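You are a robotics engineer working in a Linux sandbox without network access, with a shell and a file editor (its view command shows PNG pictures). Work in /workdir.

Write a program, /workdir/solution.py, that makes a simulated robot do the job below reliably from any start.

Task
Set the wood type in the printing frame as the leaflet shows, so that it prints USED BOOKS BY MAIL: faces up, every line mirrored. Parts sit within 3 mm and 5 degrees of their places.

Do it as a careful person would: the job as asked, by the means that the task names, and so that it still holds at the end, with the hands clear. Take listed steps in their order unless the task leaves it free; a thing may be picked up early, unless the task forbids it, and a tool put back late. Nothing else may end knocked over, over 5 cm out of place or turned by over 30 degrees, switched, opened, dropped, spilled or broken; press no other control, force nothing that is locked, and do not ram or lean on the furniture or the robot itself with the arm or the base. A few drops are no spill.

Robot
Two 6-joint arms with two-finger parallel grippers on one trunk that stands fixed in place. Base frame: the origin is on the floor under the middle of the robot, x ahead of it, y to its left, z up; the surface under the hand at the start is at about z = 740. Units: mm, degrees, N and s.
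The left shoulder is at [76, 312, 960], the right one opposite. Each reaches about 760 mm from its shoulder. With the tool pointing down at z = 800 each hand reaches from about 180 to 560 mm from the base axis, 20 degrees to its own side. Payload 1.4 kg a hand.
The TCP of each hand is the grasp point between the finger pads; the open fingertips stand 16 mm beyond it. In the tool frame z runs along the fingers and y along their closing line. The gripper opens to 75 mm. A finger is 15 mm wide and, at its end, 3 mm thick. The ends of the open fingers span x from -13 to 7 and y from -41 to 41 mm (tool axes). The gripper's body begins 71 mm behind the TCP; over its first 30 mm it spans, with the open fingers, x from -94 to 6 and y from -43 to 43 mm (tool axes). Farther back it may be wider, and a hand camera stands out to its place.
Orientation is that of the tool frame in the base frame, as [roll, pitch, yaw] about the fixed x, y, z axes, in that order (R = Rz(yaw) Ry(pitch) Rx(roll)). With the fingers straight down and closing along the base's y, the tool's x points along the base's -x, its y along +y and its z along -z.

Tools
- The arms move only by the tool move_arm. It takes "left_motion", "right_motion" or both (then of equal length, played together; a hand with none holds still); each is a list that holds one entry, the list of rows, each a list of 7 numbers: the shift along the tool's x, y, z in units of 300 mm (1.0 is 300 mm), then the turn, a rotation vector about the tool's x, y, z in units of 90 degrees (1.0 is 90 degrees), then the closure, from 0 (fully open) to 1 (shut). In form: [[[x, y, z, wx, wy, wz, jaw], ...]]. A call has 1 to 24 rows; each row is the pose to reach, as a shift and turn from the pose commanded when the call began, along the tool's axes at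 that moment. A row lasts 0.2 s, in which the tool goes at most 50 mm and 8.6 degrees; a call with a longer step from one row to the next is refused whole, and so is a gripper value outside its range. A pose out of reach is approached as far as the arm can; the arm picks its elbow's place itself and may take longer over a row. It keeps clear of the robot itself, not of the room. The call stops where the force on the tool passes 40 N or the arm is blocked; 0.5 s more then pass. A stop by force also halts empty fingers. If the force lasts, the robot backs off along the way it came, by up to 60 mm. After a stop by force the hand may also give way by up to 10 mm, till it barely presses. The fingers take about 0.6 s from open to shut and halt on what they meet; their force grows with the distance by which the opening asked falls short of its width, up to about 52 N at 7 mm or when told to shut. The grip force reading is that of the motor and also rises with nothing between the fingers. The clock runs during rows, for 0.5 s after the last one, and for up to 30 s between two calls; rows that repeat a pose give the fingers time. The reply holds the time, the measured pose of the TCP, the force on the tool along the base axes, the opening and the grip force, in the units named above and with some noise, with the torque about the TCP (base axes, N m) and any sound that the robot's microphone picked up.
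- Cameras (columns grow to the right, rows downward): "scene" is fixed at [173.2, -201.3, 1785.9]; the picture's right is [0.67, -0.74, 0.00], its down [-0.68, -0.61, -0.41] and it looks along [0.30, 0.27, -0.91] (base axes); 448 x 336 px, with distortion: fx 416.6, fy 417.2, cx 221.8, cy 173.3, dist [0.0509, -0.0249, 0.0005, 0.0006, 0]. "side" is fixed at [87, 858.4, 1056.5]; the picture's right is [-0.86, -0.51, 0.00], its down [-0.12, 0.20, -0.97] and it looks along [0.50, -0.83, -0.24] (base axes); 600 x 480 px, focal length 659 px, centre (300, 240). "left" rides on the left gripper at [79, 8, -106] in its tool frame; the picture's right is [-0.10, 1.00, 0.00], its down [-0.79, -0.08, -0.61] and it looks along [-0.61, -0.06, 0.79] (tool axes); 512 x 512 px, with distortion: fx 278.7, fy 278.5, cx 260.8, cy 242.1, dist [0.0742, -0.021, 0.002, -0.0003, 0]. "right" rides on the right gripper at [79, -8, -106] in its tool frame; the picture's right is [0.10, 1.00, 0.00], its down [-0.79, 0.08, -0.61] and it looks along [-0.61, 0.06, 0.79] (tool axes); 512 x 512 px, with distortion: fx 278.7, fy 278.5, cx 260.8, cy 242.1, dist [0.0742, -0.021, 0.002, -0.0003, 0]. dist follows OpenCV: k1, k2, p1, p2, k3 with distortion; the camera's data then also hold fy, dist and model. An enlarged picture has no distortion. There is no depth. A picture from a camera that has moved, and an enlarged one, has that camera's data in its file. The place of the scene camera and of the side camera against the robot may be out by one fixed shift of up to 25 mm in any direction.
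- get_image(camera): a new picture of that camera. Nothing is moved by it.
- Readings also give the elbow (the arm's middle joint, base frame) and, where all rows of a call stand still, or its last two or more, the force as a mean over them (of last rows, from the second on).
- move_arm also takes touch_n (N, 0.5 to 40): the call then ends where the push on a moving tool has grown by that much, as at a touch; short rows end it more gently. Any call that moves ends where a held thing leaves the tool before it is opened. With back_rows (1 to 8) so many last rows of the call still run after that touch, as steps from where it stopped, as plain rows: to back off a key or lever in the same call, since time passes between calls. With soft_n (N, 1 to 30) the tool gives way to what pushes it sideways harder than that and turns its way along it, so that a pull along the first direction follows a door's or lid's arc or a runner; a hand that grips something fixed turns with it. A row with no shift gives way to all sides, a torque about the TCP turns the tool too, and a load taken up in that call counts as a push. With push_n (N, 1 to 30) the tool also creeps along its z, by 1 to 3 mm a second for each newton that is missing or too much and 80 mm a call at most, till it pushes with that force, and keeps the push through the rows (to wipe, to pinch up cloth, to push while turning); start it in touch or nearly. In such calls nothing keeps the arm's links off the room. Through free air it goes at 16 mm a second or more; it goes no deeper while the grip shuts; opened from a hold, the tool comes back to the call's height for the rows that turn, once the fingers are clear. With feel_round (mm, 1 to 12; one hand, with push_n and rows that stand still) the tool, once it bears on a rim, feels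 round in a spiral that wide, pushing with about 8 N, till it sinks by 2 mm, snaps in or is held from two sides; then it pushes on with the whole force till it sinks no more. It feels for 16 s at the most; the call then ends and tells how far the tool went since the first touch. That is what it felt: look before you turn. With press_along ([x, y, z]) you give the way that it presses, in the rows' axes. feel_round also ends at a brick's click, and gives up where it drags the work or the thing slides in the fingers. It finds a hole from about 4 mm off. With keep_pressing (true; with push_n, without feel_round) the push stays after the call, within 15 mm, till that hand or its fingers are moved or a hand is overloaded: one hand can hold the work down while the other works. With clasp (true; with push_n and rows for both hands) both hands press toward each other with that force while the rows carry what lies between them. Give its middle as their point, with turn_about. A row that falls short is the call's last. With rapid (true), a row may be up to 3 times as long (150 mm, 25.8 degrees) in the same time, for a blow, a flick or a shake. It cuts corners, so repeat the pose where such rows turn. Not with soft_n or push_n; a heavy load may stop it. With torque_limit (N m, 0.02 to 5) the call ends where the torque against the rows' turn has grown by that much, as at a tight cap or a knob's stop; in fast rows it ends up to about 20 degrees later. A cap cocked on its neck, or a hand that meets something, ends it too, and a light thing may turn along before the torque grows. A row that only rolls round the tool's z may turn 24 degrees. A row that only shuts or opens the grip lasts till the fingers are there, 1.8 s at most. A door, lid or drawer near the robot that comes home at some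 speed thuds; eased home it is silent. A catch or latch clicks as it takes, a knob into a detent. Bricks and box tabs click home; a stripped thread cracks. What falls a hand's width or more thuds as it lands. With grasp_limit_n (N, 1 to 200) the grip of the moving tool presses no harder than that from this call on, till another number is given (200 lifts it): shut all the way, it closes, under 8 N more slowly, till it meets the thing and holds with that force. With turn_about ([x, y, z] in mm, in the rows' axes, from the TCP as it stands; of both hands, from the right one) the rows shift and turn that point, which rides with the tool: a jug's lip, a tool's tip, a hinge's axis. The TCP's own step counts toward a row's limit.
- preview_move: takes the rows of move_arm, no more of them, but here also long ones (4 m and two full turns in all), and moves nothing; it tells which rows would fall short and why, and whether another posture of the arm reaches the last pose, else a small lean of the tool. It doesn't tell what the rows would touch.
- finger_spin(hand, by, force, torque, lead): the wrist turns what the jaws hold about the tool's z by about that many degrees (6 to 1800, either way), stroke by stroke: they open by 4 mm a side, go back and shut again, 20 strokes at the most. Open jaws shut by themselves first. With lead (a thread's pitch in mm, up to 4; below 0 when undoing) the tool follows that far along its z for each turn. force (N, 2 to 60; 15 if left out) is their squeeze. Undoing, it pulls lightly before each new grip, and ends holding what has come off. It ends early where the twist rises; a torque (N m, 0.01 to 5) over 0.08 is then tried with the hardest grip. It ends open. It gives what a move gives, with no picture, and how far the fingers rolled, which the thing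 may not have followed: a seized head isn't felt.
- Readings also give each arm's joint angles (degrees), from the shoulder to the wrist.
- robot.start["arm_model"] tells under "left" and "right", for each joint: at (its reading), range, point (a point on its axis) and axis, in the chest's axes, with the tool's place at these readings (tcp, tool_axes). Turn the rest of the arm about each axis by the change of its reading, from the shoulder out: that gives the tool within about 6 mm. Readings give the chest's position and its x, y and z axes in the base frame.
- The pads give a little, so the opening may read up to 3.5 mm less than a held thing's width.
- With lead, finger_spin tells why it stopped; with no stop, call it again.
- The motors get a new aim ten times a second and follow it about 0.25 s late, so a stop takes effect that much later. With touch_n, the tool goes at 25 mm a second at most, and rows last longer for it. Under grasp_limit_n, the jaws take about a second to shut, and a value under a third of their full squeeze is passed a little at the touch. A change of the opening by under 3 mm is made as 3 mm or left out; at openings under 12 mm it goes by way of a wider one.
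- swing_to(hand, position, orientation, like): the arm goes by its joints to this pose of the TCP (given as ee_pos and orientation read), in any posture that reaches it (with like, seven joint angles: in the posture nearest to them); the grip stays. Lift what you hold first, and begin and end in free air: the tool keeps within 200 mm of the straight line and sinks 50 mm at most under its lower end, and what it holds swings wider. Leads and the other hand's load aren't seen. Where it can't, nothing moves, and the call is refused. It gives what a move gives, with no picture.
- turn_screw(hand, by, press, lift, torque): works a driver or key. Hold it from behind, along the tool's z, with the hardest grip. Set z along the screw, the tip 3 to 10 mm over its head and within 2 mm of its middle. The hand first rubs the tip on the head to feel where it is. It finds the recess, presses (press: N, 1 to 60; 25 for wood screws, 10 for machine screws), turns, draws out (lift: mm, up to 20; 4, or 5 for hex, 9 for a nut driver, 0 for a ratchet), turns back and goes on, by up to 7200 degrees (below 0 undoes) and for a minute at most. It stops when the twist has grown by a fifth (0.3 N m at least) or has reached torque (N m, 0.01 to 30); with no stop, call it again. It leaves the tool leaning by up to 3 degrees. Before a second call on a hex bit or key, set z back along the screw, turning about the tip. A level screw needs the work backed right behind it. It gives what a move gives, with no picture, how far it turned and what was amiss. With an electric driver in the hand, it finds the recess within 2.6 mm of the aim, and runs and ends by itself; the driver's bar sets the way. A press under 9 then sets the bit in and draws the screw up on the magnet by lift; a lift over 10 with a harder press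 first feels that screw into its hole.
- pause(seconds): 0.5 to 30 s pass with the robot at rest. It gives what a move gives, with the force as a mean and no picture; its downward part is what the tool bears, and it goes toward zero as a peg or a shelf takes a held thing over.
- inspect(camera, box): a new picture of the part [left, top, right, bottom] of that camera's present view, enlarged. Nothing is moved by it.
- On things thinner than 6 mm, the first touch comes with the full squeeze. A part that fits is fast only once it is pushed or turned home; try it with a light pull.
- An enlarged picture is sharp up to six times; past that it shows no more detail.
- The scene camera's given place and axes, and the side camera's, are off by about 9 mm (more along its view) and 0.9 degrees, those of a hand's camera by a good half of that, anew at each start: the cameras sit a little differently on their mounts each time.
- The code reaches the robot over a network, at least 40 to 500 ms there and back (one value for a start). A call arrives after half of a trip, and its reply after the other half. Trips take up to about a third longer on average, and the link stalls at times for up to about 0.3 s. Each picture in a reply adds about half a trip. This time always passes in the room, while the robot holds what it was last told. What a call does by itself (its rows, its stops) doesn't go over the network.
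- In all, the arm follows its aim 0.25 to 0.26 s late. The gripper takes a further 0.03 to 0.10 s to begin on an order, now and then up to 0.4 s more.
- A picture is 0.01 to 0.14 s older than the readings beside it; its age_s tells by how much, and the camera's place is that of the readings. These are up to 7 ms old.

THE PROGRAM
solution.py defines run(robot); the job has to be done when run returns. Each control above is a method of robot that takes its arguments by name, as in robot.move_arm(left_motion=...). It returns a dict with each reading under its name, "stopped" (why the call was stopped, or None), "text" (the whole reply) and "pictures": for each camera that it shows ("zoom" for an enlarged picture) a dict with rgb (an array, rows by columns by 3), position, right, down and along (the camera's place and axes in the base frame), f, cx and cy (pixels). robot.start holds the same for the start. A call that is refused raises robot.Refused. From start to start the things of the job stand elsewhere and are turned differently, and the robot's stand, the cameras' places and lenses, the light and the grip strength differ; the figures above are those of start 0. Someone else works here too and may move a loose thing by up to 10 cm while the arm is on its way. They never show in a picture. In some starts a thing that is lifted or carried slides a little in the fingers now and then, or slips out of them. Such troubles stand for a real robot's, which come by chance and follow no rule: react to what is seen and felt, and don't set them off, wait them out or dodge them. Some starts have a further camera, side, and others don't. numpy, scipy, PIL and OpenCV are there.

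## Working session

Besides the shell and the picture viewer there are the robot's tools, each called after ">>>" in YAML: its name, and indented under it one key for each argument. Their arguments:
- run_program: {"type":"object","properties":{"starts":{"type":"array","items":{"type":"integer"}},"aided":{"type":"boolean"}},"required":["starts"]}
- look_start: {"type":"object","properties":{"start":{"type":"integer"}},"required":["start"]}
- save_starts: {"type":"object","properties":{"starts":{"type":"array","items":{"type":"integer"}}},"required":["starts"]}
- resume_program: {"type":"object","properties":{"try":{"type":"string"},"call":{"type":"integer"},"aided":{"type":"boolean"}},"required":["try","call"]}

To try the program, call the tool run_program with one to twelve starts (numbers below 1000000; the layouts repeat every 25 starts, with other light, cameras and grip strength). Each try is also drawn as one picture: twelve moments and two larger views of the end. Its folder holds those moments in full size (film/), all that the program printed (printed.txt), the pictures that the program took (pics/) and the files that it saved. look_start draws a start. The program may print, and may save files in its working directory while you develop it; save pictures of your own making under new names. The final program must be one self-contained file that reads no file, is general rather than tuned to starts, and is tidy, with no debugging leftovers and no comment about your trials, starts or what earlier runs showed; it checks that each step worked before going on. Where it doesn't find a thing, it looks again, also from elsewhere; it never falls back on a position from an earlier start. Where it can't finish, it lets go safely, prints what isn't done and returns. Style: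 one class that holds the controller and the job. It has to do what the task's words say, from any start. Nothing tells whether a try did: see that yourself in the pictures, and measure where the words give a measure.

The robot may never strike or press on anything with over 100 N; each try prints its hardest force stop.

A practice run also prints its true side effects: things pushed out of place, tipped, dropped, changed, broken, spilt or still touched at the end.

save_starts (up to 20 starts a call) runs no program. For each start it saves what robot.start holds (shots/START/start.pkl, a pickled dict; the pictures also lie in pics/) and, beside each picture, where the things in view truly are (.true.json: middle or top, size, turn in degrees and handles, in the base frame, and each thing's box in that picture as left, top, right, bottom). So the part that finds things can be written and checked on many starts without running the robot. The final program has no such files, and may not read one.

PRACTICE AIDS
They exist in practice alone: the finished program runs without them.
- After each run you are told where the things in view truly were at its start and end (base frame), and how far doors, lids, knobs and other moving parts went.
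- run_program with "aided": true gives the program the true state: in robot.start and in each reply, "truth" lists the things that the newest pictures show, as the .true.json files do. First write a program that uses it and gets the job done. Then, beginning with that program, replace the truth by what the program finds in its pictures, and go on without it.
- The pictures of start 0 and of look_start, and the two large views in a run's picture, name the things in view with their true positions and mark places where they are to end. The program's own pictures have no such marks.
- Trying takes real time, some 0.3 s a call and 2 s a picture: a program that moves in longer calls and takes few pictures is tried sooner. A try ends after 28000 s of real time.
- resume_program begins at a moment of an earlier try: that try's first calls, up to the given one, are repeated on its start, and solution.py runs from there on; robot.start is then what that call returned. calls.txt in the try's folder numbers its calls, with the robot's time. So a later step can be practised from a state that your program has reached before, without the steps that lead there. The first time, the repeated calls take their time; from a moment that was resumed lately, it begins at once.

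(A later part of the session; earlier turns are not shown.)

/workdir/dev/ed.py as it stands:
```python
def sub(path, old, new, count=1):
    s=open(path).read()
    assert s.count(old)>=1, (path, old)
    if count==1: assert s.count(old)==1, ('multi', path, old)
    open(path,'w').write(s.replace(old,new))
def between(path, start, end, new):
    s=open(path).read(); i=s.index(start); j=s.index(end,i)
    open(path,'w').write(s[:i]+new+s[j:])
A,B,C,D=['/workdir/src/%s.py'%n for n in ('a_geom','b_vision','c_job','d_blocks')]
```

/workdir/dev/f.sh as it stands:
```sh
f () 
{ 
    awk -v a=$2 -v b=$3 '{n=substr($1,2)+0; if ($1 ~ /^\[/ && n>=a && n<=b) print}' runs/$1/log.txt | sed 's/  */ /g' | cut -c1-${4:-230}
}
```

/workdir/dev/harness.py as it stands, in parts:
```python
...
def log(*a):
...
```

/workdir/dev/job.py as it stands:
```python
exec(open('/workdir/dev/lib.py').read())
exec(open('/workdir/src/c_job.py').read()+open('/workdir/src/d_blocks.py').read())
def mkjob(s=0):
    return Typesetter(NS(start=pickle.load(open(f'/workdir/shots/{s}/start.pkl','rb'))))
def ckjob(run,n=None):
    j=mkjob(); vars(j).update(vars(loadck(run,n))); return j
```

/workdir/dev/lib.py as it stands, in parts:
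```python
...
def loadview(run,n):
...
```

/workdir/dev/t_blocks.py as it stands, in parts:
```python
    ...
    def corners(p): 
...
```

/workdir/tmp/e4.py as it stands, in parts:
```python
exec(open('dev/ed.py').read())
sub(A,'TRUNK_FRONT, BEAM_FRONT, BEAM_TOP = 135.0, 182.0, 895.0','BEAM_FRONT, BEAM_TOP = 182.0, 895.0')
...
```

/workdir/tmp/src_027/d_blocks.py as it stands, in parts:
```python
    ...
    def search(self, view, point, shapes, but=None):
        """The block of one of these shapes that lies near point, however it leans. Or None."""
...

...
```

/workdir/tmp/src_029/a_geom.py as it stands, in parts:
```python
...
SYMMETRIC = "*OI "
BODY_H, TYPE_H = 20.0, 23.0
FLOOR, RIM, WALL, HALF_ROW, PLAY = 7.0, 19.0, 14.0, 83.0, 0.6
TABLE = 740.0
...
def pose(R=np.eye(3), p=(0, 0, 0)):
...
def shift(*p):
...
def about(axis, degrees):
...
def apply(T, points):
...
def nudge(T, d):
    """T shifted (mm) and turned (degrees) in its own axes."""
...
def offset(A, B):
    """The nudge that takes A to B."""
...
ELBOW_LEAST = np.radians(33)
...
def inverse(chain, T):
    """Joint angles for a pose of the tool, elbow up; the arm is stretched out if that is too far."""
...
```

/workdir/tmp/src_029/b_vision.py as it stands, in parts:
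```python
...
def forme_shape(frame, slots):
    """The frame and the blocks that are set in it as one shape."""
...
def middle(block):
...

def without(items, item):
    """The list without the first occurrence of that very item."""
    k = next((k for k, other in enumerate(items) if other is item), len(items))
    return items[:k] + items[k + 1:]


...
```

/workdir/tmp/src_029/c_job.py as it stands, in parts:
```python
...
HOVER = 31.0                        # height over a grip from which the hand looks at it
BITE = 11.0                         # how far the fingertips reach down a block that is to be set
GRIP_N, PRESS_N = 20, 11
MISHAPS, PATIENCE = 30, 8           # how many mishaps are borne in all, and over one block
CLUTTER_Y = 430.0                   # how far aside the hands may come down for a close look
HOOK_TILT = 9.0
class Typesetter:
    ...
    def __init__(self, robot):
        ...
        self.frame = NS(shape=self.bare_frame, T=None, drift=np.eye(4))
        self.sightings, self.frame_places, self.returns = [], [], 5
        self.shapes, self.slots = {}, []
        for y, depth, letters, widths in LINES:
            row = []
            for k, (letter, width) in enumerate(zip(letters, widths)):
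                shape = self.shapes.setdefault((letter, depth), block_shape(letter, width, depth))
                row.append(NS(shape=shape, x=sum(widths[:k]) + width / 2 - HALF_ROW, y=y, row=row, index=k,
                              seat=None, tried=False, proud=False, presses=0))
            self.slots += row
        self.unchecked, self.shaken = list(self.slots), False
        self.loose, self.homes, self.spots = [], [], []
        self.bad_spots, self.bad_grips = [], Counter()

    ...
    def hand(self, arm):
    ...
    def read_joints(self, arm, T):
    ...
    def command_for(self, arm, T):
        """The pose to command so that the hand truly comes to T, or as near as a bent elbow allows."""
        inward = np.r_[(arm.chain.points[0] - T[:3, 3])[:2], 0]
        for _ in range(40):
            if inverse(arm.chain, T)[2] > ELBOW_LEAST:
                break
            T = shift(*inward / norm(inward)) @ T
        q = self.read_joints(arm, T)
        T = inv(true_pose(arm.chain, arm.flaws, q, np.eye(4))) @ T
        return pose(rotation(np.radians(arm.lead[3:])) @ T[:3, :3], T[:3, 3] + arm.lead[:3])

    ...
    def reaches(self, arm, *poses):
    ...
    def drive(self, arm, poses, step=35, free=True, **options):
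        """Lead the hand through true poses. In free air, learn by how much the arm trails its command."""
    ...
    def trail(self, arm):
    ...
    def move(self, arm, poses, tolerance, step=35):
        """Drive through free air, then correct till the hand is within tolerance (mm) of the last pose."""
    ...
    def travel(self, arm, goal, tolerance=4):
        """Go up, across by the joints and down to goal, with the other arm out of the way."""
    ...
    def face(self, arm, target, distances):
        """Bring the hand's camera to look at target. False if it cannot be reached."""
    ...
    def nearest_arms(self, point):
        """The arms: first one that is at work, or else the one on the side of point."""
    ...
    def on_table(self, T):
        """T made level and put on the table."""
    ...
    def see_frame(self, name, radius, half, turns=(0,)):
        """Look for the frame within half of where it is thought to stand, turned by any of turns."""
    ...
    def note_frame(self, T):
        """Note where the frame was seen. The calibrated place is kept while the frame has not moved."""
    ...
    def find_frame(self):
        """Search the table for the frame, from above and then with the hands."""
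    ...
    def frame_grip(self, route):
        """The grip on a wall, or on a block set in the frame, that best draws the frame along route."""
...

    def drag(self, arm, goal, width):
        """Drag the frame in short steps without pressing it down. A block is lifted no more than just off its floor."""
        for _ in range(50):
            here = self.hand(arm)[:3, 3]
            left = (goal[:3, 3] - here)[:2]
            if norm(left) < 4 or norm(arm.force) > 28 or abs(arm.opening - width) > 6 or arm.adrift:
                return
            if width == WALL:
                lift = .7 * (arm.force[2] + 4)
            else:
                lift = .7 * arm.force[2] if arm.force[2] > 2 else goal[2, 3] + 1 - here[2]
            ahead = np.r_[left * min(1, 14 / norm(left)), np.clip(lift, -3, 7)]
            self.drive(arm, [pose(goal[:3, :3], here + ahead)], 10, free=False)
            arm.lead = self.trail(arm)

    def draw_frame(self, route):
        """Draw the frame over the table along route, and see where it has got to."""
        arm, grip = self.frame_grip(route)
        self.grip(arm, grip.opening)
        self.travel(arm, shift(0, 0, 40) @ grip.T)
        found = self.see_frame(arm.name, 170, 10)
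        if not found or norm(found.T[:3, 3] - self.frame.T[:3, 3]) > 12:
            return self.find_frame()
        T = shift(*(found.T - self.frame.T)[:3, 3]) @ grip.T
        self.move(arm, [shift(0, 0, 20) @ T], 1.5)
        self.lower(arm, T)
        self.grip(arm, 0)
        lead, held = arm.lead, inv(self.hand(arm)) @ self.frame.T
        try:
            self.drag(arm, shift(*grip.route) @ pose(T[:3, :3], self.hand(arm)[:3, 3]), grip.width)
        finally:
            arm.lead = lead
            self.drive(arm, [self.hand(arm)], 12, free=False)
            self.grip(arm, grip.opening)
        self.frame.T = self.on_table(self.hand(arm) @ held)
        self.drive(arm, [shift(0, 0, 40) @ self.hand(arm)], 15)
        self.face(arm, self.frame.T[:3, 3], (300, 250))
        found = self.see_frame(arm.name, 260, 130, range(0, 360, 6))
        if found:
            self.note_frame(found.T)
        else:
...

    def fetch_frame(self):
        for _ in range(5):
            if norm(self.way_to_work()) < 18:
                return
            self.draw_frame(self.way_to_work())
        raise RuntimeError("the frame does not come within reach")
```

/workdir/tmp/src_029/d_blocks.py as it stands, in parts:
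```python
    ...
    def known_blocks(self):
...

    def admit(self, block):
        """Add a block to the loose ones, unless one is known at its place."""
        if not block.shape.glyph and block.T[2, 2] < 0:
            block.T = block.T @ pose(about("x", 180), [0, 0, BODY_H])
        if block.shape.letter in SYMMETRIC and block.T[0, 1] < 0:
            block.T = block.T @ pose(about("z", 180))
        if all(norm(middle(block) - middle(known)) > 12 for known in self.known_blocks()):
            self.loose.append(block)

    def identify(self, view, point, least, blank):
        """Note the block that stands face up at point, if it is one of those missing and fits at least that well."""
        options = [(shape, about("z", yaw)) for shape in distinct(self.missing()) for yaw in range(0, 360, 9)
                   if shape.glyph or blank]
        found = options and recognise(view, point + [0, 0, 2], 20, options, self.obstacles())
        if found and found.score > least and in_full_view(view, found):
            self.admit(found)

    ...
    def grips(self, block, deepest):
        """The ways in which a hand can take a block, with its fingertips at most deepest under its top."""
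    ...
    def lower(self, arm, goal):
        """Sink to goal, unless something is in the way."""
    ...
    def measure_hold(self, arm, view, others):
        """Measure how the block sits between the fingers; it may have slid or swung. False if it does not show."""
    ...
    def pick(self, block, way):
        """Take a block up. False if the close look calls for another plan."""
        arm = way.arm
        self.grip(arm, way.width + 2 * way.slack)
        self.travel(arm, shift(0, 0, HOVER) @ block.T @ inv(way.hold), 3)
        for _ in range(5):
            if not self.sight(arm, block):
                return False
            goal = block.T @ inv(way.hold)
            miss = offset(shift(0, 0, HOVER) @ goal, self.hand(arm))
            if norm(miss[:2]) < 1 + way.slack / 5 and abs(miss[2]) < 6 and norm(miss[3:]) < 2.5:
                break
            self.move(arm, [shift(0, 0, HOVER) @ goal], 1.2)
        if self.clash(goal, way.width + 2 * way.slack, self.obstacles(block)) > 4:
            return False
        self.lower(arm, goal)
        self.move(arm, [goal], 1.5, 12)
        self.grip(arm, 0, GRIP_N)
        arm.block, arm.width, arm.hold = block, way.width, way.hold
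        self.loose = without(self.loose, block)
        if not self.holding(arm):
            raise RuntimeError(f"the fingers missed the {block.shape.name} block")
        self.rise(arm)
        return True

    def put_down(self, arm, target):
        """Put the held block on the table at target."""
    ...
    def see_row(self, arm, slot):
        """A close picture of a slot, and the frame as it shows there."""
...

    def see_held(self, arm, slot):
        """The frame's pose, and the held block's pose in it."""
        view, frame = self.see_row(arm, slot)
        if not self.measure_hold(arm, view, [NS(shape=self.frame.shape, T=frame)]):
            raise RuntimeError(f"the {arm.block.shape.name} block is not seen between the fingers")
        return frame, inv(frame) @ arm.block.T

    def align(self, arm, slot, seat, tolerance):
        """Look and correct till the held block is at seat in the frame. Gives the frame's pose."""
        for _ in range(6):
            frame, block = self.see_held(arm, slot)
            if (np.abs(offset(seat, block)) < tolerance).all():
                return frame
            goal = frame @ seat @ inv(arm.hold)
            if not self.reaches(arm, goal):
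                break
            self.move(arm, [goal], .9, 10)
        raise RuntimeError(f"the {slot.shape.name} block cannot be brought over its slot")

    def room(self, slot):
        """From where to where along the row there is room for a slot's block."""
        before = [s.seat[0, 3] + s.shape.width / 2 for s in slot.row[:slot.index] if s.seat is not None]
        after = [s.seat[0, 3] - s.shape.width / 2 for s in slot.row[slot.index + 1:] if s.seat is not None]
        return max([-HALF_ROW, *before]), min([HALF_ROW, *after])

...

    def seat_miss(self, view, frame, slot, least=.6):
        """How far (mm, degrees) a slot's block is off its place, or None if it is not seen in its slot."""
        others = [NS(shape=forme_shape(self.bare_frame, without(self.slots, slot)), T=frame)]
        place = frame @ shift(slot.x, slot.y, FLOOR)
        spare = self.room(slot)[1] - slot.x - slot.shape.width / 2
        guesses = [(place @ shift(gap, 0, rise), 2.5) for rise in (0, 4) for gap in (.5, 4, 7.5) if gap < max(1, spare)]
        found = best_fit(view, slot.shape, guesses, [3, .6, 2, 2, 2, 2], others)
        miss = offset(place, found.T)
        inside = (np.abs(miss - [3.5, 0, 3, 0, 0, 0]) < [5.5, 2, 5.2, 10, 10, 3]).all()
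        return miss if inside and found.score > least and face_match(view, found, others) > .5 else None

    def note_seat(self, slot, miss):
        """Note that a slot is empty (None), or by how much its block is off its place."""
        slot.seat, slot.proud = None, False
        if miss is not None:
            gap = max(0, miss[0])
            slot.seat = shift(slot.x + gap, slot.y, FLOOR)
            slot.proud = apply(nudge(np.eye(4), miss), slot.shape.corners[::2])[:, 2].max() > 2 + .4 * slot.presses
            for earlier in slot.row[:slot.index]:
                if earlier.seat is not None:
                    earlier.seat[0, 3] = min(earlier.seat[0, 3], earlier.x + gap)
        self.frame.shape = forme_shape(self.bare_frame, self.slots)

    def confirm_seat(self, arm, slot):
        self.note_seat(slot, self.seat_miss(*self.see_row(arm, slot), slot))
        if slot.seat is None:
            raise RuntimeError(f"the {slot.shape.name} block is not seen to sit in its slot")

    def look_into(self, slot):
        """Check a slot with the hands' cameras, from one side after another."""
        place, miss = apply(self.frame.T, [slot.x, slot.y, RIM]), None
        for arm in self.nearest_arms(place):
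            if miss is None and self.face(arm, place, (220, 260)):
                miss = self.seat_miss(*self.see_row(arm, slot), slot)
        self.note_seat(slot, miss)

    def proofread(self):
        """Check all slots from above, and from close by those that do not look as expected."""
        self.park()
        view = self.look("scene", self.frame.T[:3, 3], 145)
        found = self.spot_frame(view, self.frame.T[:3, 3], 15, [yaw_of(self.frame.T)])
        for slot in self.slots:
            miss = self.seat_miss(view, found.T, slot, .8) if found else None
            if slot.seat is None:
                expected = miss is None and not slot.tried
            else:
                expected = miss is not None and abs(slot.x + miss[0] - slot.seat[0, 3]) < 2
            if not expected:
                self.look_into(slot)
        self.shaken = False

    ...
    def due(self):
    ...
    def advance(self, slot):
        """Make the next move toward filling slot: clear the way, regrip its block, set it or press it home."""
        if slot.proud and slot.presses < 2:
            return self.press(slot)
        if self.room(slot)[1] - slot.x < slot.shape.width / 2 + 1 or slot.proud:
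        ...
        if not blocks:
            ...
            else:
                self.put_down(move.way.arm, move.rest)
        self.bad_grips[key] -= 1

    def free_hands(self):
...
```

```bash
cd /workdir && python3 dev/seatset.py 029_start{29,30,31,32,33,34,35,36} > /dev/null; python3 - <<'EOF'
exec(open('dev/ed.py').read())
between(D,'    def seat_miss(','    def confirm_seat(','''    def seat_miss(self, view, frame, slot, least=.6):
        """How far (mm, degrees) a slot's block is off its place, or None if it is not seen in its slot.

        From one side a raised block looks much like a shifted one, so a raised one has to fit clearly better.
        """
        others = [NS(shape=forme_shape(self.bare_frame, without(self.slots, slot)), T=frame)]
        place = frame @ shift(slot.x, slot.y, FLOOR)
        spare = self.room(slot)[1] - slot.x - slot.shape.width / 2
        starts = [place @ shift(gap, 0, 0) for gap in (1, 3.5, -1.5, 6, 8.5) if gap < spare + 3]
        found = best_fit(view, slot.shape, [(T, 2.5) for T in starts], [3, .6, .4, .7, .7, 2], others)
        if found.score < .9:
            starts = [nudge(T, [0, 0, rise, tilt, 0, 0]) for T in starts[:2] for rise, tilt in ((3, 0), (6, 0), (4, 4), (4, -4))]
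            raised = best_fit(view, slot.shape, [(T, 2.5) for T in starts], [3, .6, 2, 2, 2, 2], others)
            found = raised if raised.score > found.score + .1 else found
        miss = offset(place, found.T)
        inside = (np.abs(miss - [3, 0, 3, 0, 0, 0]) < [6.5, 2, 5.2, 10, 10, 3]).all()
        return miss if inside and found.score > least and found.score + face_match(view, found, others) > 1.28 else None

    def note_seat(self, slot, miss):
        """Note that a slot is empty (None), or by how much its block is off its place."""
        slot.seat, slot.rise = None, 0
        if miss is not None:
            gap = max(0, miss[0])
            slot.seat = shift(slot.x + gap, slot.y, FLOOR)
            slot.rise = apply(nudge(np.eye(4), miss), slot.shape.corners[::2])[:, 2].max()
            for other in slot.row:
                if all(each.seat is not None for each in slot.row):
                    other.seat[0, 3] = other.x + ROW_PLAY / 2
                elif other.seat is not None and other.index < slot.index:
                    other.seat[0, 3] = min(other.seat[0, 3], other.x + gap)
        self.frame.shape = forme_shape(self.bare_frame, self.slots)

''')
sub(A,'FLOOR, RIM, WALL, HALF_ROW, PLAY = 7.0, 19.0, 14.0, 83.0, 0.6','FLOOR, RIM, WALL, HALF_ROW = 7.0, 19.0, 14.0, 83.0\nPLAY, ROW_PLAY = 0.6, 2.0           # the room that a row leaves across and along it')
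EOF
cat > dev/seatbench.py <<'EOF'
exec(open('/workdir/dev/job.py').read())
items=pickle.load(open('/workdir/tmp/seatset.pkl','rb'))
part=int(sys.argv[1]); dz=float(sys.argv[2]) if len(sys.argv)>2 else 0
job=mkjob(); out=[]
_bf=best_fit; BF=[]
def best_fit(*a,**k):
    BF.append(_bf(*a,**k)); return BF[-1]
_fm=face_match; FM=[0]
def face_match(*a):
    FM[0]=_fm(*a); return FM[0]
for it in items[part::2]:
    v=loadview(it['run'],it['n'])
    for s,t in zip(job.slots,it['seats']): s.seat=None if t is None else t.copy()
    for s in job.slots:
        if all(o.seat is not None for o in s.row): s.seat[0,3]=s.x+1
    job.frame.shape=forme_shape(job.bare_frame,job.slots)
    T0=[f for f in v.fits if f[0] is None][0][2]
    guesses=[(T0,1.5)]+[(T0@shift(x,y,0),r) for x,y,r in [(0,0,5),(0,0,2),(4,0,4),(-4,0,4),(0,4,4),(0,-4,4)]]
    F=_bf(v,job.frame.shape,guesses,[4,4,3,.5,.5,1]); BF.clear(); FM[0]=-1
    slot=job.slots[it['k']]
    miss=job.seat_miss(v,F.T@shift(0,0,-dz),slot)
    way=apply(inv(F.T),v.T[:3,3])-[slot.x,slot.y,RIM]
    out.append(dict(it,new=miss,scores=[b.score for b in BF],nface=FM[0],fscore=F.score,way=way/norm(way),name=slot.shape.name,all=[offset(F.T@shift(slot.x,slot.y,FLOOR),b.T) for b in BF]))
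pickle.dump(out,open(f'/workdir/tmp/seatout{part}_{dz:.0f}.pkl','wb'))
EOF
time (OMP_NUM_THREADS=1 python3 dev/seatbench.py 0 & OMP_NUM_THREADS=1 python3 dev/seatbench.py 1; wait)
cat > dev/seatrep.py <<'EOF'
import pickle,numpy as np,sys
np.set_printoptions(precision=1,suppress=True,linewidth=200)
o=sorted([x for p in (0,1) for x in pickle.load(open(f'/workdir/tmp/seatout{p}_0.pkl','rb'))],key=lambda x:(x['run'],x['n']))
print(len(o))
for x in o:
    if x['run']=='029_start32' and x['n']>930 and x['new'] is None: continue
    if x['new'] is None and max(x['scores'])<.2 and not x['ok']: continue
    if x['new'] is None or not x['ok'] or x['new'][2]>1.5 or x['miss'][2]>1.8 or x['scores'][0]<.75:
        print(x['run'][9:],x['n'],x['name'],x['ok'],x['miss'][[0,2]],x['score'],'->',None if x['new'] is None else x['new'][[0,2,3]],[round(float(s),2) for s in x['scores']],round(float(x['nface']),2),x['way'][:2])
EOF
python3 dev/seatrep.py | cut -c1-150 | head -70
```

```text
Still running in the background as job /tmp/bash_jobs.1000/d074a1e77ac3 (pid 8805).
```

```bash
cd /workdir && . dev/f.sh; f 029_start35 972 1018 200 | grep -v "look\|spot_frame\|->" | head -48
```

```text
[972 1835s] grip right (57.0,) 57.4 0.1
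[973 1839s] drive right 13 <[378.9 -22.2 817.2] ty67.6 t28.0> miss [-1.8 -0.3 -0.2] [-0.4 -0.1 -0.1] lead [-1.8 1.6 -1.3 0.5 0.3 0.1] F [1.0, 0.9, 0.1] w 57.4
[974 1839s] find_frame
[975 1846s] drive right 19 <[ 260. -400. 910.] ty0.0 t0.0> miss [1.9 0.8 0.2] [ 0.3 -0. 0.1] lead [-3.6 0.8 -1.5 0.2 0.4 0. ] F [-0.3, 0.0, -0.8] w 57.4
[977 1846s] draw_frame [150.9 -1. 0. ]
[977 1846s] frame_grip [150.9 -1. 0. ]
[978 1855s] grip right (57.0,) 57.4 0.1
[979 1860s] drive right 19 <[378.9 -22.2 817.2] ty67.6 t28.0> miss [-1.8 0.4 0.4] [ 0.2 -0. -0.1] lead [-1.9 0.5 -1.9 0. 0.4 0.2] F [-1.0, -0.2, 0.4] w 57.4
[981 1865s] drive right 1 <[378.8 -19.6 797.4] ty67.6 t28.0> miss [ 0.4 0.1 -0.2] [-0.1 0. 0.1] lead [-2.2 0.5 -1.7 0.1 0.4 0. ] F [-0.1, -0.7, 0.1] w 57.4
[982 1867s] drive right 2 <[378.8 -19.6 777.4] ty67.6 t28.0> miss [-0.8 -1.2 0.5] [-0.1 0.1 0.2] lead [-2.2 0.5 -1.7 0.1 0.4 0. ] F [-0.5, -0.3, 1.3] w 57.4
[983 1868s] grip right (0,) 46.8 49.9
[984 1870s] drive right 1 <[391.6 -20.6 781.2] ty67.6 t28.0> miss [-10.4 -1.9 -2.1] [-0.1 2.4 0. ] lead [-2.2 0.5 -1.7 0.1 0.4 0. ] F [-2.6, -0.2, -0.4] w 46.8
[985 1871s] drive right 1 <[395.2 -22.4 778.6] ty67.6 t28.0> miss [-12.5 -0.3 -0. ] [ 0.5 3.5 -0.1] lead [ 8.2 2.5 -0.2 0.2 -2. 0.1] F [-7.8, -1.1, 6.5] w 46.8
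[986 1873s] drive right 1 <[396.7 -22.5 783.1] ty67.6 t28.0> miss [-13.1 0.4 -4.3] [ 0.3 3.4 -0.1] lead [20.7 3. -1. -0.3 -5.5 0.4] F [-9.9, -0.9, 5.8] w 46.8
[987 1874s] drive right 1 <[397.7 -22. 782.9] ty67.6 t28.0> miss [-12.9 -0.1 -3.4] [-0.1 3.1 0. ] lead [33.7 2.7 2.4 -0.5 -8.8 0.7] F [-11.2, 0.6, 7.7] w 46.8
[988 1875s] drive right 1 <[398.7 -22. 784.9] ty67.6 t28.0> miss [-12.6 -0. -5.1] [ 0.3 3.6 -0. ] lead [ 46.5 3. 4.9 -0.4 -11.9 0.8] F [-14.4, 2.6, 4.6] w 46.8
[989 1877s] drive right 1 <[400.2 -22. 783. ] ty67.6 t28.0> miss [-12.8 -0.3 -3.7] [0.2 3.6 0. ] lead [ 59.1 3.2 9.2 -0.7 -15.5 1.1] F [-20.8, 0.1, 11.6] w 46.8
[990 1878s] drive right 1 <[401.4 -22.2 786.3] ty67.6 t28.0> miss [-12.5 0. -6.7] [0.4 3.1 0.4] lead [ 71.9 3.7 12. -0.8 -19.1 1.2] F [-21.5, -0.1, 7.4] w 46.8
[991 1879s] drive right 1 <[402.9 -22.1 784.8] ty67.6 t28.0> miss [-6.2 -0.5 -5.9] [0.1 1.4 1. ] lead [ 84.3 3.7 17.9 -1.1 -22.2 1. ] F [-20.4, 0.2, 5.8] w 46.8
[992 1881s] drive right 1 <[410.6 -22.5 783. ] ty67.6 t28.0> miss [-1.9 -0.1 -4.5] [-0.2 0.3 1.2] lead [ 90.5 4.3 23.3 -1.1 -23.6 0.1] F [-23.2, -1.1, 8.5] w 46.8
[993 1882s] drive right 1 <[422.8 -22.5 784.4] ty67.6 t28.0> miss [ 1.7 -1.8 -4.1] [-0.4 -0.4 0.9] lead [ 92.4 4.4 27.6 -0.7 -24. -1. ] F [-18.7, 2.0, -5.5] w 46.8
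[994 1883s] drive right 1 <[438.5 -23.9 778.6] ty67.6 t28.0> miss [ 3. -0.9 1.1] [-0.7 -1.3 0.4] lead [ 90.7 6.1 31.7 -0.2 -23.6 -1.9] F [-19.1, -0.1, 0.1] w 46.8
[995 1885s] drive right 1 <[455.5 -24.3 778.6] ty67.6 t28.0> miss [ 3.1 -0.5 0.7] [-0.3 -0.7 -0. ] lead [ 87.7 7.1 30.7 0.6 -22.4 -2.2] F [-18.3, -1.1, 5.1] w 46.8
[996 1886s] drive right 1 <[472.6 -24.1 782.9] ty67.6 t28.0> miss [ 3.8 -1.6 -0. ] [-0.5 -0.9 -0.7] lead [ 84.6 7.6 30.1 0.9 -21.7 -2.2] F [-16.0, -0.1, -0.2] w 46.8
[997 1887s] drive right 1 <[490.3 -24.6 779.9] ty67.6 t28.0> miss [-0.2 -0.8 3.6] [-0.3 -0.2 -1. ] lead [ 80.9 9.2 30.4 1.4 -20.8 -1.4] F [-16.7, -0.6, -5.0] w 46.8
[998 1889s] drive right 1 <[504. -24. 780.5] ty67.6 t28.0> miss [ 2.1 -0.9 2.2] [-0.3 -0.1 -0.7] lead [ 81.1 10.1 26.8 1.6 -20.5 -0.4] F [-15.7, -1.7, -3.1] w 46.8
[999 1890s] drive right 1 <[519.9 -22.8 779.7] ty67.6 t28.0> miss [-7.7 -1.3 2.5] [-0.8 1.9 -0.6] lead [ 79.2 11. 24.7 1.8 -20.4 0.3] F [-21.9, -3.2, 6.8] w 46.8
[1000 1891s] drive right 1 <[526.1 -21.9 787. ] ty67.6 t28.0> miss [-3.8 -0.8 -6.4] [ 0.2 1.6 -0. ] lead [ 86.9 12.5 21.5 2.6 -22.3 1.1] F [-19.3, -3.5, 4.6] w 46.8
[1001 1892s] drive right 1 <[528.5 -21.5 783.8] ty67.6 t28.0> miss [ 5.4 0.4 -3.6] [ 0.2 -1.1 0.3] lead [ 90.8 13.3 27.4 2.4 -23.9 1.1] F [-15.0, -1.3, 0.1] w 46.8
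[1002 1894s] drive right 1 <[528.5 -21.5 778.6] ty67.6 t28.0> miss [10.6 1.1 2.6] [ 0.1 -3. 0.2] lead [ 85.4 12.8 31.4 2.2 -22.8 0.8] F [-16.8, -2.9, 2.1] w 46.8
[1003 1895s] drive right 1 <[528.5 -21.5 782.6] ty67.6 t28.0> miss [10.3 0.5 3.1] [ 0. -3. 0.2] lead [ 74.8 11.5 29.9 2.1 -19.8 0.5] F [-9.5, 0.4, -2.7] w 46.8
[1004 1896s] drive right 1 <[528.5 -21.5 782.7] ty67.6 t28.0> miss [9.4 0.4 6.8] [ 0. -2.7 0.3] lead [ 64.5 10.9 27.8 2.1 -16.8 0.2] F [-8.6, 0.5, -3.4] w 46.8
[1005 1898s] drive right 1 <[528.5 -21.5 786.5] ty67.6 t28.0> miss [22.1 -4.8 11.3] [-1.3 -5.6 -0.7] lead [ 55.2 10.4 21.9 2.1 -14.1 -0.1] F [-5.9, -2.5, 0.3] w 46.8
[1006 1899s] drive right 1 <[537. -23.3 794.8] ty67.6 t28.0> miss [14.2 -0.4 8. ] [-0.1 -3.6 -0. ] lead [33.1 14.8 12.1 3.3 -8.5 0.5] F [-3.8, -4.1, 0.2] w 46.8
[1007 1900s] drive right 1 <[537.3 -22.3 799.8] ty67.6 t28.0> miss [12.5 0.7 5.1] [ 0.1 -3.2 0.3] lead [18.9 15. 5.3 3.4 -5. 0.5] F [-3.7, -3.2, 0.6] w 46.8
[1008 1902s] drive right 1 <[535.8 -21.5 801.9] ty67.6 t28.0> miss [6.2 2.1 1.8] [ 0.3 -1.8 -0.3] lead [ 6.4 14.1 1.3 3.2 -1.8 0.1] F [2.4, -1.1, -0.4] w 46.8
[1009 1903s] drive right 1 <[528.5 -21.5 800.7] ty67.6 t28.0> miss [ 2. 5.1 -0.2] [1.4 0.1 0.4] lead [ 0.2 11.9 0.1 2.9 0. 0.4] F [0.4, -1.3, 0.6] w 46.8
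[1010 1904s] drive right 1 <[528.5 -21.5 797.5] ty67.6 t28.0> miss [0.7 3.8 1.4] [ 1.1 -0.2 0.2] lead [-1.7 6.8 0.6 1.5 -0.1 0.1] F [-2.4, -1.8, -0.6] w 46.8
[1011 1905s] drive right 1 <[529.2 -17.7 799. ] ty67.7 t29.1> miss [ 0.5 -1.8 -1.1] [-0.1 0.1 -0.2] lead [-2.2 0.5 -1.7 0.1 0.4 0. ] F [2.0, 0.2, -1.3] w 46.8
[1012 1906s] grip right (57.0,) 56.7 0.1
[1013 1908s] drive right 1 <[530.6 -19. 839.3] ty67.6 t29.1> miss [-0.5 0.2 -3.3] [-0.1 0.2 0.1] lead [-1.6 0.3 1.5 0.2 0.1 -0. ] F [0.6, -0.3, -0.8] w 56.7
[1015 1916s] drive right 30 <[525.8 -52.3 875.8] ty-69.0 t12.0> miss [-0.1 -1.2 3.7] [ 0. -0.3 -0. ] lead [-1.4 1.5 -2.1 0.2 0.4 -0. ] F [0.8, 1.0, -0.2] w 56.7
```

```bash
cd /workdir && python3 - <<'EOF'
import re,glob
for run in sorted(glob.glob('runs/029_*')):
    L=open(run+'/log.txt').read().split('\n')
    i=0
    while i<len(L):
        if ' draw_frame [' in L[i]:
            j=i+1
            while j<len(L) and not re.search(r'grip \w+ \(0,\)|draw_frame \[|CK ',L[j]): j+=1
            if j<len(L) and '(0,)' in L[j]:
                k=j+1; zs=[]; F=[]
                def z(l):
                    m=re.search(r'<\[(.*?)\].*?> miss \[(.*?)\].*F \[(.*?)\]',l); 
                    return [float(a)+float(b) for a,b in zip(m[1].split(),m[2].split())],[float(a) for a in m[3].split(',')]
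                z0=z(L[j-1])[0]
                while 'drive' in L[k] or 'SHORT' in L[k]:
                    if 'drive' in L[k]: p,f=z(L[k]); zs.append(round(p[2]-z0[2])); F.append((f[0]**2+f[1]**2)**.5)
                    k+=1
                print(run[9:],L[j].split()[0],L[j].split()[-2],re.search(r' t(\d+)',L[j-1])[1],'maxF',round(max(F)),zs)
        i+=1
EOF
cat /tmp/bash_jobs.1000/d074a1e77ac3/stdout
```

```text
start29 [58 13.9 0 maxF 15 [0, 1, 1, 1, 2, 1, 2, 3, 3, 3, 3, 4, 3, 3, 4, 5, 4, 4, 4, 4]
start29 [977 46.8 28 maxF 23 [0, 0, 1, 1, 0, 1, 0, 1, 2, 4, 3, 3, 2, 1, 3, 1, 3, 2, 2]
start30 [63 14.0 0 maxF 14 [0, 0, -1, 0, 0, 0, 1, 1, 2, 2, 2, 2, 2, 2, 2, 2]
start30 [738 46.5 28 maxF 22 [1, 1, 2, 2, 2, 1, 1, 4, 4, 5, 2, 4, 3, 2, 3, 2, 2, 1]
start31 [59 13.9 0 maxF 14 [0, 1, 1, 1, 1, 2, 1, 2, 2, 2, 2, 2, 2, 3, 2]
start31 [674 34.9 0 maxF 21 [2, 2, 1, 2, 2, 1, 1, 1, 2, 6, 7, 5, 6, 4, 4, 4, 5]
start32 [62 13.9 0 maxF 15 [0, 0, 0, -1, 0, 0, 0, 0, 1, 1, 2, 1, 2, 2, 2, 2]
start32 [737 34.8 0 maxF 22 [1, 1, 0, 2, 1, 2, 0, 1, 0, 2, 2, 3, 4, 6, 5, 3, 2, 1]
start33 [59 13.9 0 maxF 16 [0, 0, 0, 0, 0, 0, 1, 0, 0, 0, 1, 0, 1, 1, 1, 2, 1, 1, 1]
start34 [58 13.9 14 maxF 13 [1, 1, 0, 1, 1, 1, 2, 1, 2, 2, 2, 2, 3, 3, 3, 4, 3, 4, 5, 4, 4, 5, 4, 4, 5, 5]
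start34 [715 46.8 28 maxF 23 [0, 1, 1, 2, 0, 1, 1, 1, 1, 2, 1, 2, 1, 0, 1, 2, 1, 3, 3, 3, 4, 5, 5, 6, 6, 7, 6, 5, 4]
start35 [98 13.9 0 maxF 11 [-1, -1, -1, 1, 1, 1, 2, 1, 1, 2, 2, 3, 2, 2]
start35 [983 46.8 28 maxF 23 [1, 1, 1, 2, 2, 1, 2, 1, 1, 2, 2, 1, 5, 6, 5, 4, 3, 2, 3, 8, 12, 20, 25, 27, 26, 23, 21, 20]
start35 [1062 35.0 14 maxF 20 [1, 2, 2, 2, 1, 1, 0, 0, 0, 2, 3, 2, 3, 6, 5, 6, 6, 7, 7, 8, 8, 8, 8, 8, 9, 8, 7]
start35 [1142 46.8 28 maxF 24 [2, 1, 1, 2, 2, 2, 1, 1, 4, 3, 3, 4, 3, 2, 2, 2, 2, 2, 4, 6, 6, 8, 8, 7, 7, 7, 8]
start36 [68 14.0 0 maxF 16 [1, 0, 0, 0, 0, 0, 1, 0, 2, 2, 2, 1, 2, 2, 1]
start36 [839 34.9 0 maxF 21 [2, 2, 2, 1, 1, 1, 0, 0, 0, 1, 1, 4, 2, 3, 1, 2, 3, 5, 4, 3, 5]
```

```bash
cat /tmp/bash_jobs.1000/d074a1e77ac3/stdout /tmp/bash_jobs.1000/d074a1e77ac3/stderr
```

```text
510
29 521 L True [4.1 2.4] 0.96 -> [1.6 0.3 0. ] [0.96] 0.77 [0.6 0.1]
29 577 I True [4. 1.] 0.89 -> [ 3.2  2.2 -0.3] [0.74, 0.87] 0.75 [0.6 0.1]
29 688 blank False [1.8 3.9] 0.71 -> None [0.2, 0.76] 0.27 [ 0.1 -0.2]
29 693 blank False [2.1 3.7] 0.69 -> None [0.27, 0.67] 0.43 [ 0.2 -0. ]
29 720 L False [1.9 1. ] 0.5 -> [1.1 0.1 0.2] [0.99] 0.92 [-0.1 -0.2]
29 725 I False [1.1 0.1] 0.08 -> [ 1.  -0.  -0.1] [0.62, 0.7] 0.84 [-0.3  0.1]
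29 725 L False [1.3 3.5] 0.48 -> [ 1.1 -0.  -0.1] [1.0] 0.82 [-0.2  0.1]
29 728 I False [1.4 0.3] 0.49 -> [1.  0.  0.1] [0.79, 0.79] 0.91 [ 0.1 -0.2]
29 733 I True [2.6 2.4] 1.0 -> [ 1.1 -0.   0.1] [0.98] 0.81 [-0.1 -0.2]
29 733 A False [1.2 0.1] 0.34 -> [1.  0.  0.3] [0.99] 0.92 [-0.2 -0.2]
29 735 blank False [1.8 4. ] 0.66 -> None [0.07, 0.22] -1.0 [-0.4 -0.1]
29 737 blank False [1.6 3.9] 0.71 -> None [0.13, 0.69] 0.27 [ 0.1 -0.2]
29 742 blank False [1.6 3.9] 0.71 -> None [0.27, 0.67] 0.44 [ 0.2 -0. ]
29 761 blank False [1.5 3.9] 0.71 -> None [0.13, 0.77] 0.29 [ 0.1 -0.2]
29 766 blank False [1.7 3.6] 0.63 -> None [0.34, 0.65] 0.41 [ 0.2 -0. ]
29 812 blank False [1.8 3.9] 0.71 -> None [0.12, 0.77] 0.29 [ 0.1 -0.2]
29 817 blank False [1.5 3.9] 0.67 -> None [0.27, 0.63] 0.43 [ 0.2 -0. ]
29 844 blank False [1.8 3.8] 0.71 -> None [0.13, 0.77] 0.28 [ 0.1 -0.2]
29 849 blank False [1.5 3.9] 0.7 -> None [0.19, 0.7] 0.45 [ 0.2 -0. ]
29 935 blank True [0.9 3.1] 0.9 -> [-1.3 -0.   0.1] [1.0] 1.0 [ 0.1 -0.2]
29 935 B False [ 2.3 -0.1] 0.36 -> [1.4 0.  0.1] [0.99] 0.92 [-0.1 -0.2]
29 937 B False [1.3 0.1] 0.25 -> [1.3 0.  0. ] [0.96] 0.94 [ 0.1 -0.2]
29 942 B False [1.2 1.6] 0.35 -> [ 1.2  0.1 -0.3] [0.99] 0.94 [0.1 0.1]
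29 969 blank True [0.1 0.1] 0.75 -> [4.  1.8 0.8] [0.75, 0.88] 1.0 [ 0.1 -0.2]
29 1023 large O True [2.4 2. ] 1.0 -> [0.7 0.2 0.2] [1.0] 0.86 [ 0.3 -0.1]
29 1045 large O False [0.3 0.9] 0.27 -> [1.  0.2 0.5] [0.97] 0.86 [ 0.  -0.2]
31 701 E True [0.3 0.8] 0.98 -> [1.  1.8 0.2] [0.88, 1.0] 0.94 [-0.3  0. ]
32 529 L True [2.7 3.1] 0.93 -> [1.3 0.2 0.1] [0.93] 0.88 [0.5 0.1]
32 730 blank True [-0.6  0.4] 1.0 -> [3.2 4.  4.4] [0.75, 0.88] 1.0 [ 0.1 -0.2]
32 793 I False [ 0.  -0.5] 0.53 -> [ 2.1 -0.  -0.1] [0.81, 0.77] 0.95 [-0.  -0.4]
32 806 Y True [0.1 4. ] 0.89 -> [ 1.1 -0.1  0.2] [0.98] 0.89 [-0.3  0.1]
32 820 Y True [3.2 0.7] 0.97 -> [ 3.4  2.1 -0.2] [0.83, 0.96] 0.87 [0.5 0.1]
32 828 B True [2.3 2.2] 0.9 -> [ 2.6  0.1 -0. ] [0.86, 0.87] 0.87 [-0.2 -0. ]
32 845 blank True [-0.3  2.8] 0.92 -> [1.1 0.  0. ] [1.0] 1.0 [-0.2 -0. ]
32 857 blank True [0.4 3.5] 0.8 -> [ 0.5  2.6 -0. ] [0.74, 0.87] 0.99 [0.5 0.1]
32 869 blank True [0.8 3.2] 0.81 -> [ 0.4  2.5 -0.1] [0.74, 0.97] 0.99 [0.5 0.1]
32 1189 B True [ 1.9 -0.2] 0.97 -> [1.6 0.1 0. ] [0.75, 0.77] 0.77 [-0.4  0.1]
33 718 B False [-0.1  3.6] 0.52 -> [ 2.5  0.  -0.2] [0.96] 0.92 [-0.1  0.1]
33 763 star False [0.2 2.1] 0.5 -> [ 1.1  0.  -0.1] [0.91] 0.92 [0.1 0.2]
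33 767 star False [0.4 0.4] 0.45 -> [ 2.2 -0.  -0.1] [0.88, 0.82] 0.9 [0.1 0.1]
33 774 star False [0.4 0.4] 0.45 -> [ 2.2 -0.  -0.1] [0.94] 0.89 [0.1 0.1]
33 778 star False [-0.1  0.3] 0.39 -> [ 1.5 -0.1  0.1] [0.91] 0.89 [0.1 0.2]
33 824 L True [0.7 0.3] 0.99 -> None [0.0, 0.0] -1.0 [0.1 0.6]
33 824 blank False [0.5 0. ] 0.0 -> [1.2 0.1 0. ] [0.75, 0.23] 0.99 [-0.3  0.5]
33 838 large B False [ 0.9 -0.2] 0.39 -> [ 1.  -0.2 -0. ] [0.97] 0.92 [0.1 0.2]
33 842 large B False [ 0.5 -0.5] 0.35 -> [ 1.  -0.2  0. ] [0.98] 0.85 [0.1 0.1]
33 849 large B False [ 0.6 -0.4] 0.33 -> [ 2.3 -0.2  0.2] [0.98] 0.85 [0.1 0.1]
34 653 blank True [5.5 1.4] 1.0 -> [4.9 2.4 0.2] [0.81, 0.94] 0.98 [-0.7 -0.1]
34 708 blank True [ 0.1 -0.5] 0.75 -> [1.1 2.6 1.3] [0.75, 1.0] 1.0 [-0.2 -0.1]
35 254 E False [ 0.5 -0.5] 0.88 -> [ 0.2 -0.2 -0.1] [0.85, 0.59] 0.46 [-0.6  0.1]
35 954 blank True [-0.1  3.3] 1.0 -> [-1.3  0.  -0. ] [1.0] 1.0 [ 0.2 -0.1]
35 1044 large O False [-0.5  1.7] 0.46 -> None [0.49, 0.55] -1.0 [0.2 0.1]
35 1049 large O False [ 2.2 -0.5] 0.44 -> None [0.45, 0.55] -1.0 [-0.3 -0.1]
35 1100 large O True [0.8 4.8] 0.73 -> [ 0.8  4.4 -5.8] [0.41, 0.8] 0.93 [0.2 0.1]
35 1107 large O True [0.9 4.9] 0.74 -> [ 0.8  4.3 -3.9] [0.4, 0.75] 0.93 [0.2 0.1]
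36 646 blank False [ 0.2 -0.2] 0.56 -> None [0.56, 0.43] -1.0 [-0.8 -0.1]
36 655 blank False [0.4 4. ] 0.65 -> None [0.35, 0.65] 0.4 [0.2 0.1]
36 713 blank False [-0.3  0.3] 0.65 -> None [0.22, 0.64] 0.39 [0.2 0.1]
36 877 star True [2.4 2.2] 0.89 -> [ 2.5  0.1 -0.4] [0.87, 0.89] 0.91 [0.  0.3]

real	10m38.100s
user	18m1.521s
sys	1m1.283s
```

```bash
cd /workdir && python3 - <<'EOF'
exec(open('dev/ed.py').read())
# --- proud logic
sub(C,"seat=None, tried=False, proud=False, presses=0))","seat=None, tried=False, proud=False, presses=0))")
sub(B,'''def without(items, item):''','''def rise_of(shape, miss):
    """How far a block's foot stands above the floor at most, when it is off its place by miss."""
    return np.inf if miss is None else apply(nudge(np.eye(4), miss), shape.corners[::2])[:, 2].max()


def without(items, item):''')
sub(D,"        slot.seat, slot.rise = None, 0\n","        slot.seat, slot.proud = None, False\n")
sub(D,"            slot.rise = apply(nudge(np.eye(4), miss), slot.shape.corners[::2])[:, 2].max()\n","            slot.proud = rise_of(slot.shape, miss) > PROUD[min(slot.presses, 2)]\n")
sub(C,"GRIP_N, PRESS_N = 20, 11\n","GRIP_N, PRESS_N = 20, 11\nPROUD = 2.0, 2.6, 5.0               # how high a set block may seem to stand after none, one and two presses\n")
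between(D,'    def look_into(','    def proofread(','''    def look_into(self, slot):
        """Check a slot with the hands' cameras, from a second side if its block does not show flat on the floor."""
        place, miss = apply(self.frame.T, [slot.x, slot.y, RIM]), None
        for arm in self.nearest_arms(place):
            if rise_of(slot.shape, miss) > PROUD[0] and self.face(arm, place, (220, 260)):
                miss = min(miss, self.seat_miss(*self.see_row(arm, slot), slot), key=lambda seen: rise_of(slot.shape, seen))
        self.note_seat(slot, miss)

''')
# --- admit
between(D,'    def admit(','    def identify(','''    def admit(self, block):
        """Add a block to the loose ones, unless one is known at its place. One that lies in its slot is to be pressed."""
        if not block.shape.glyph and block.T[2, 2] < 0:
            block.T = block.T @ pose(about("x", 180), [0, 0, BODY_H])
        if block.shape.letter in SYMMETRIC and block.T[:3, 1] @ self.frame.T[:3, 1] < 0:
            block.T = block.T @ pose(about("z", 180))
        if any(norm(middle(block) - middle(known)) < 12 for known in self.known_blocks()):
            return
        for slot in self.due():
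            miss = offset(self.frame.T @ shift(slot.x + 2, slot.y, FLOOR), block.T)
            if slot.shape is block.shape and slot.presses < 2 and (np.abs(miss) < [8, 5, 8, 10, 10, 5]).all():
                return self.note_seat(slot, np.array([miss[0] + 2, 0, 4, 0, 0, 0]))
        self.loose.append(block)

''')
# --- see_held
between(D,'    def see_held(','    def room(','''    def see_held(self, arm, slot):
        """The frame's pose, the held block's pose in it, and whether the block shows there."""
        view, frame = self.see_row(arm, slot)
        shown = self.measure_hold(arm, view, [NS(shape=self.frame.shape, T=frame)])
        return frame, inv(frame) @ self.hand(arm) @ arm.hold, shown

    def align(self, arm, slot, seat, tolerance):
        """Look and correct till the held block is at seat in the frame. Gives the frame's pose."""
        for _ in range(6):
            frame, block, shown = self.see_held(arm, slot)
            if not shown:
                raise RuntimeError(f"the {slot.shape.name} block is not seen between the fingers")
            if (np.abs(offset(seat, block)) < tolerance).all():
                return frame
            goal = frame @ seat @ inv(arm.hold)
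            if not self.reaches(arm, goal):
                break
            self.move(arm, [goal], .9, 10)
        raise RuntimeError(f"the {slot.shape.name} block cannot be brought over its slot")

''')
sub(D,"            frame, block = self.see_held(arm, slot)\n            if apply(block","            frame, block, _ = self.see_held(arm, slot)\n            if apply(block")
# --- stretch
sub(C,"            if inverse(arm.chain, T)[2] > ELBOW_LEAST:","            if min(inverse(arm.chain, T)[2], self.read_joints(arm, T)[2]) > ELBOW_LEAST:")
sub(D,"""            goal = block.T @ inv(way.hold)
            miss = offset(shift(0, 0, HOVER) @ goal, self.hand(arm))
""","""            goal = block.T @ inv(way.hold)
            if not self.reaches(arm, goal) and self.grips(block, BITE):
                return False
            miss = offset(shift(0, 0, HOVER) @ goal, self.hand(arm))
""")
sub(D,"""                self.put_down(move.way.arm, move.rest)
        self.bad_grips[key] -= 1
""","""                self.put_down(move.way.arm, move.rest)
            self.bad_grips[key] -= 1
""")
# --- drag
between(C,'    def drag(','    def fetch_frame(','''    def drag(self, arm, goal, width):
        """Drag the frame in short steps without pressing it down. A block is lifted no more than just off its floor."""
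        route = (goal - self.hand(arm))[:2, 3]
        for _ in range(50):
            here = self.hand(arm)[:3, 3]
            left, lift = (goal[:3, 3] - here)[:2], goal[2, 3] + 1 - here[2]
            if left @ route < 7 * norm(route) or norm(arm.force) > 28 or abs(arm.opening - width) > 6 or arm.adrift:
                return
            if width == WALL:
                lift = .7 * (arm.force[2] + 4)
            elif arm.force[2] > 2 and lift > -2:
                lift = .7 * arm.force[2]
            ahead = np.r_[left * min(1, 14 / norm(left)), np.clip(lift, -4, 7)]
            self.drive(arm, [pose(goal[:3, :3], here + ahead)], 10, free=False)
            arm.lead = self.trail(arm)

    def draw_frame(self, route):
        """Draw the frame over the table along route, and see where it has got to."""
        arm, grip = self.frame_grip(route)
        self.bad_grips[grip.key] += 1
        self.grip(arm, grip.opening)
        self.travel(arm, shift(0, 0, 40) @ grip.T)
        T = shift(*(self.see_row(arm, grip, 130)[1] - self.frame.T)[:3, 3]) @ grip.T
        self.move(arm, [shift(0, 0, 20) @ T], 1.5)
        self.lower(arm, T)
        self.grip(arm, 0)
        lead, start = arm.lead, self.hand(arm)
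        try:
            self.drag(arm, shift(*grip.route) @ pose(T[:3, :3], start[:3, 3]), grip.width)
        finally:
            arm.lead = lead
            self.drive(arm, [shift(0, 0, (start - self.hand(arm))[2, 3] - 2) @ self.hand(arm)], 12, free=False)
            self.grip(arm, grip.opening)
        self.frame.T = self.on_table(self.hand(arm) @ inv(start) @ self.frame.T)
        self.drive(arm, [shift(0, 0, 40) @ self.hand(arm)], 15)
        self.face(arm, self.frame.T[:3, 3], (300, 250))
        found = self.see_frame(arm.name, 260, 130, range(0, 360, 6))
        if found:
            self.note_frame(found.T)
        else:
            self.find_frame()

''')
EOF
grep -n "see_frame\|returns" src/*.py
```

```text
src/c_job.py:36:        self.sightings, self.frame_places, self.returns = [], [], 5
src/c_job.py:244:    def see_frame(self, name, radius, half, turns=(0,)):
src/c_job.py:366:        found = self.see_frame("scene", 190, 70)
src/c_job.py:448:        found = self.see_frame(arm.name, 260, 130, range(0, 360, 6))
src/d_blocks.py:585:            elif self.returns and norm(self.way_home()) > 20:
src/d_blocks.py:586:                self.returns, self.unchecked = self.returns - 1, list(self.slots)
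```

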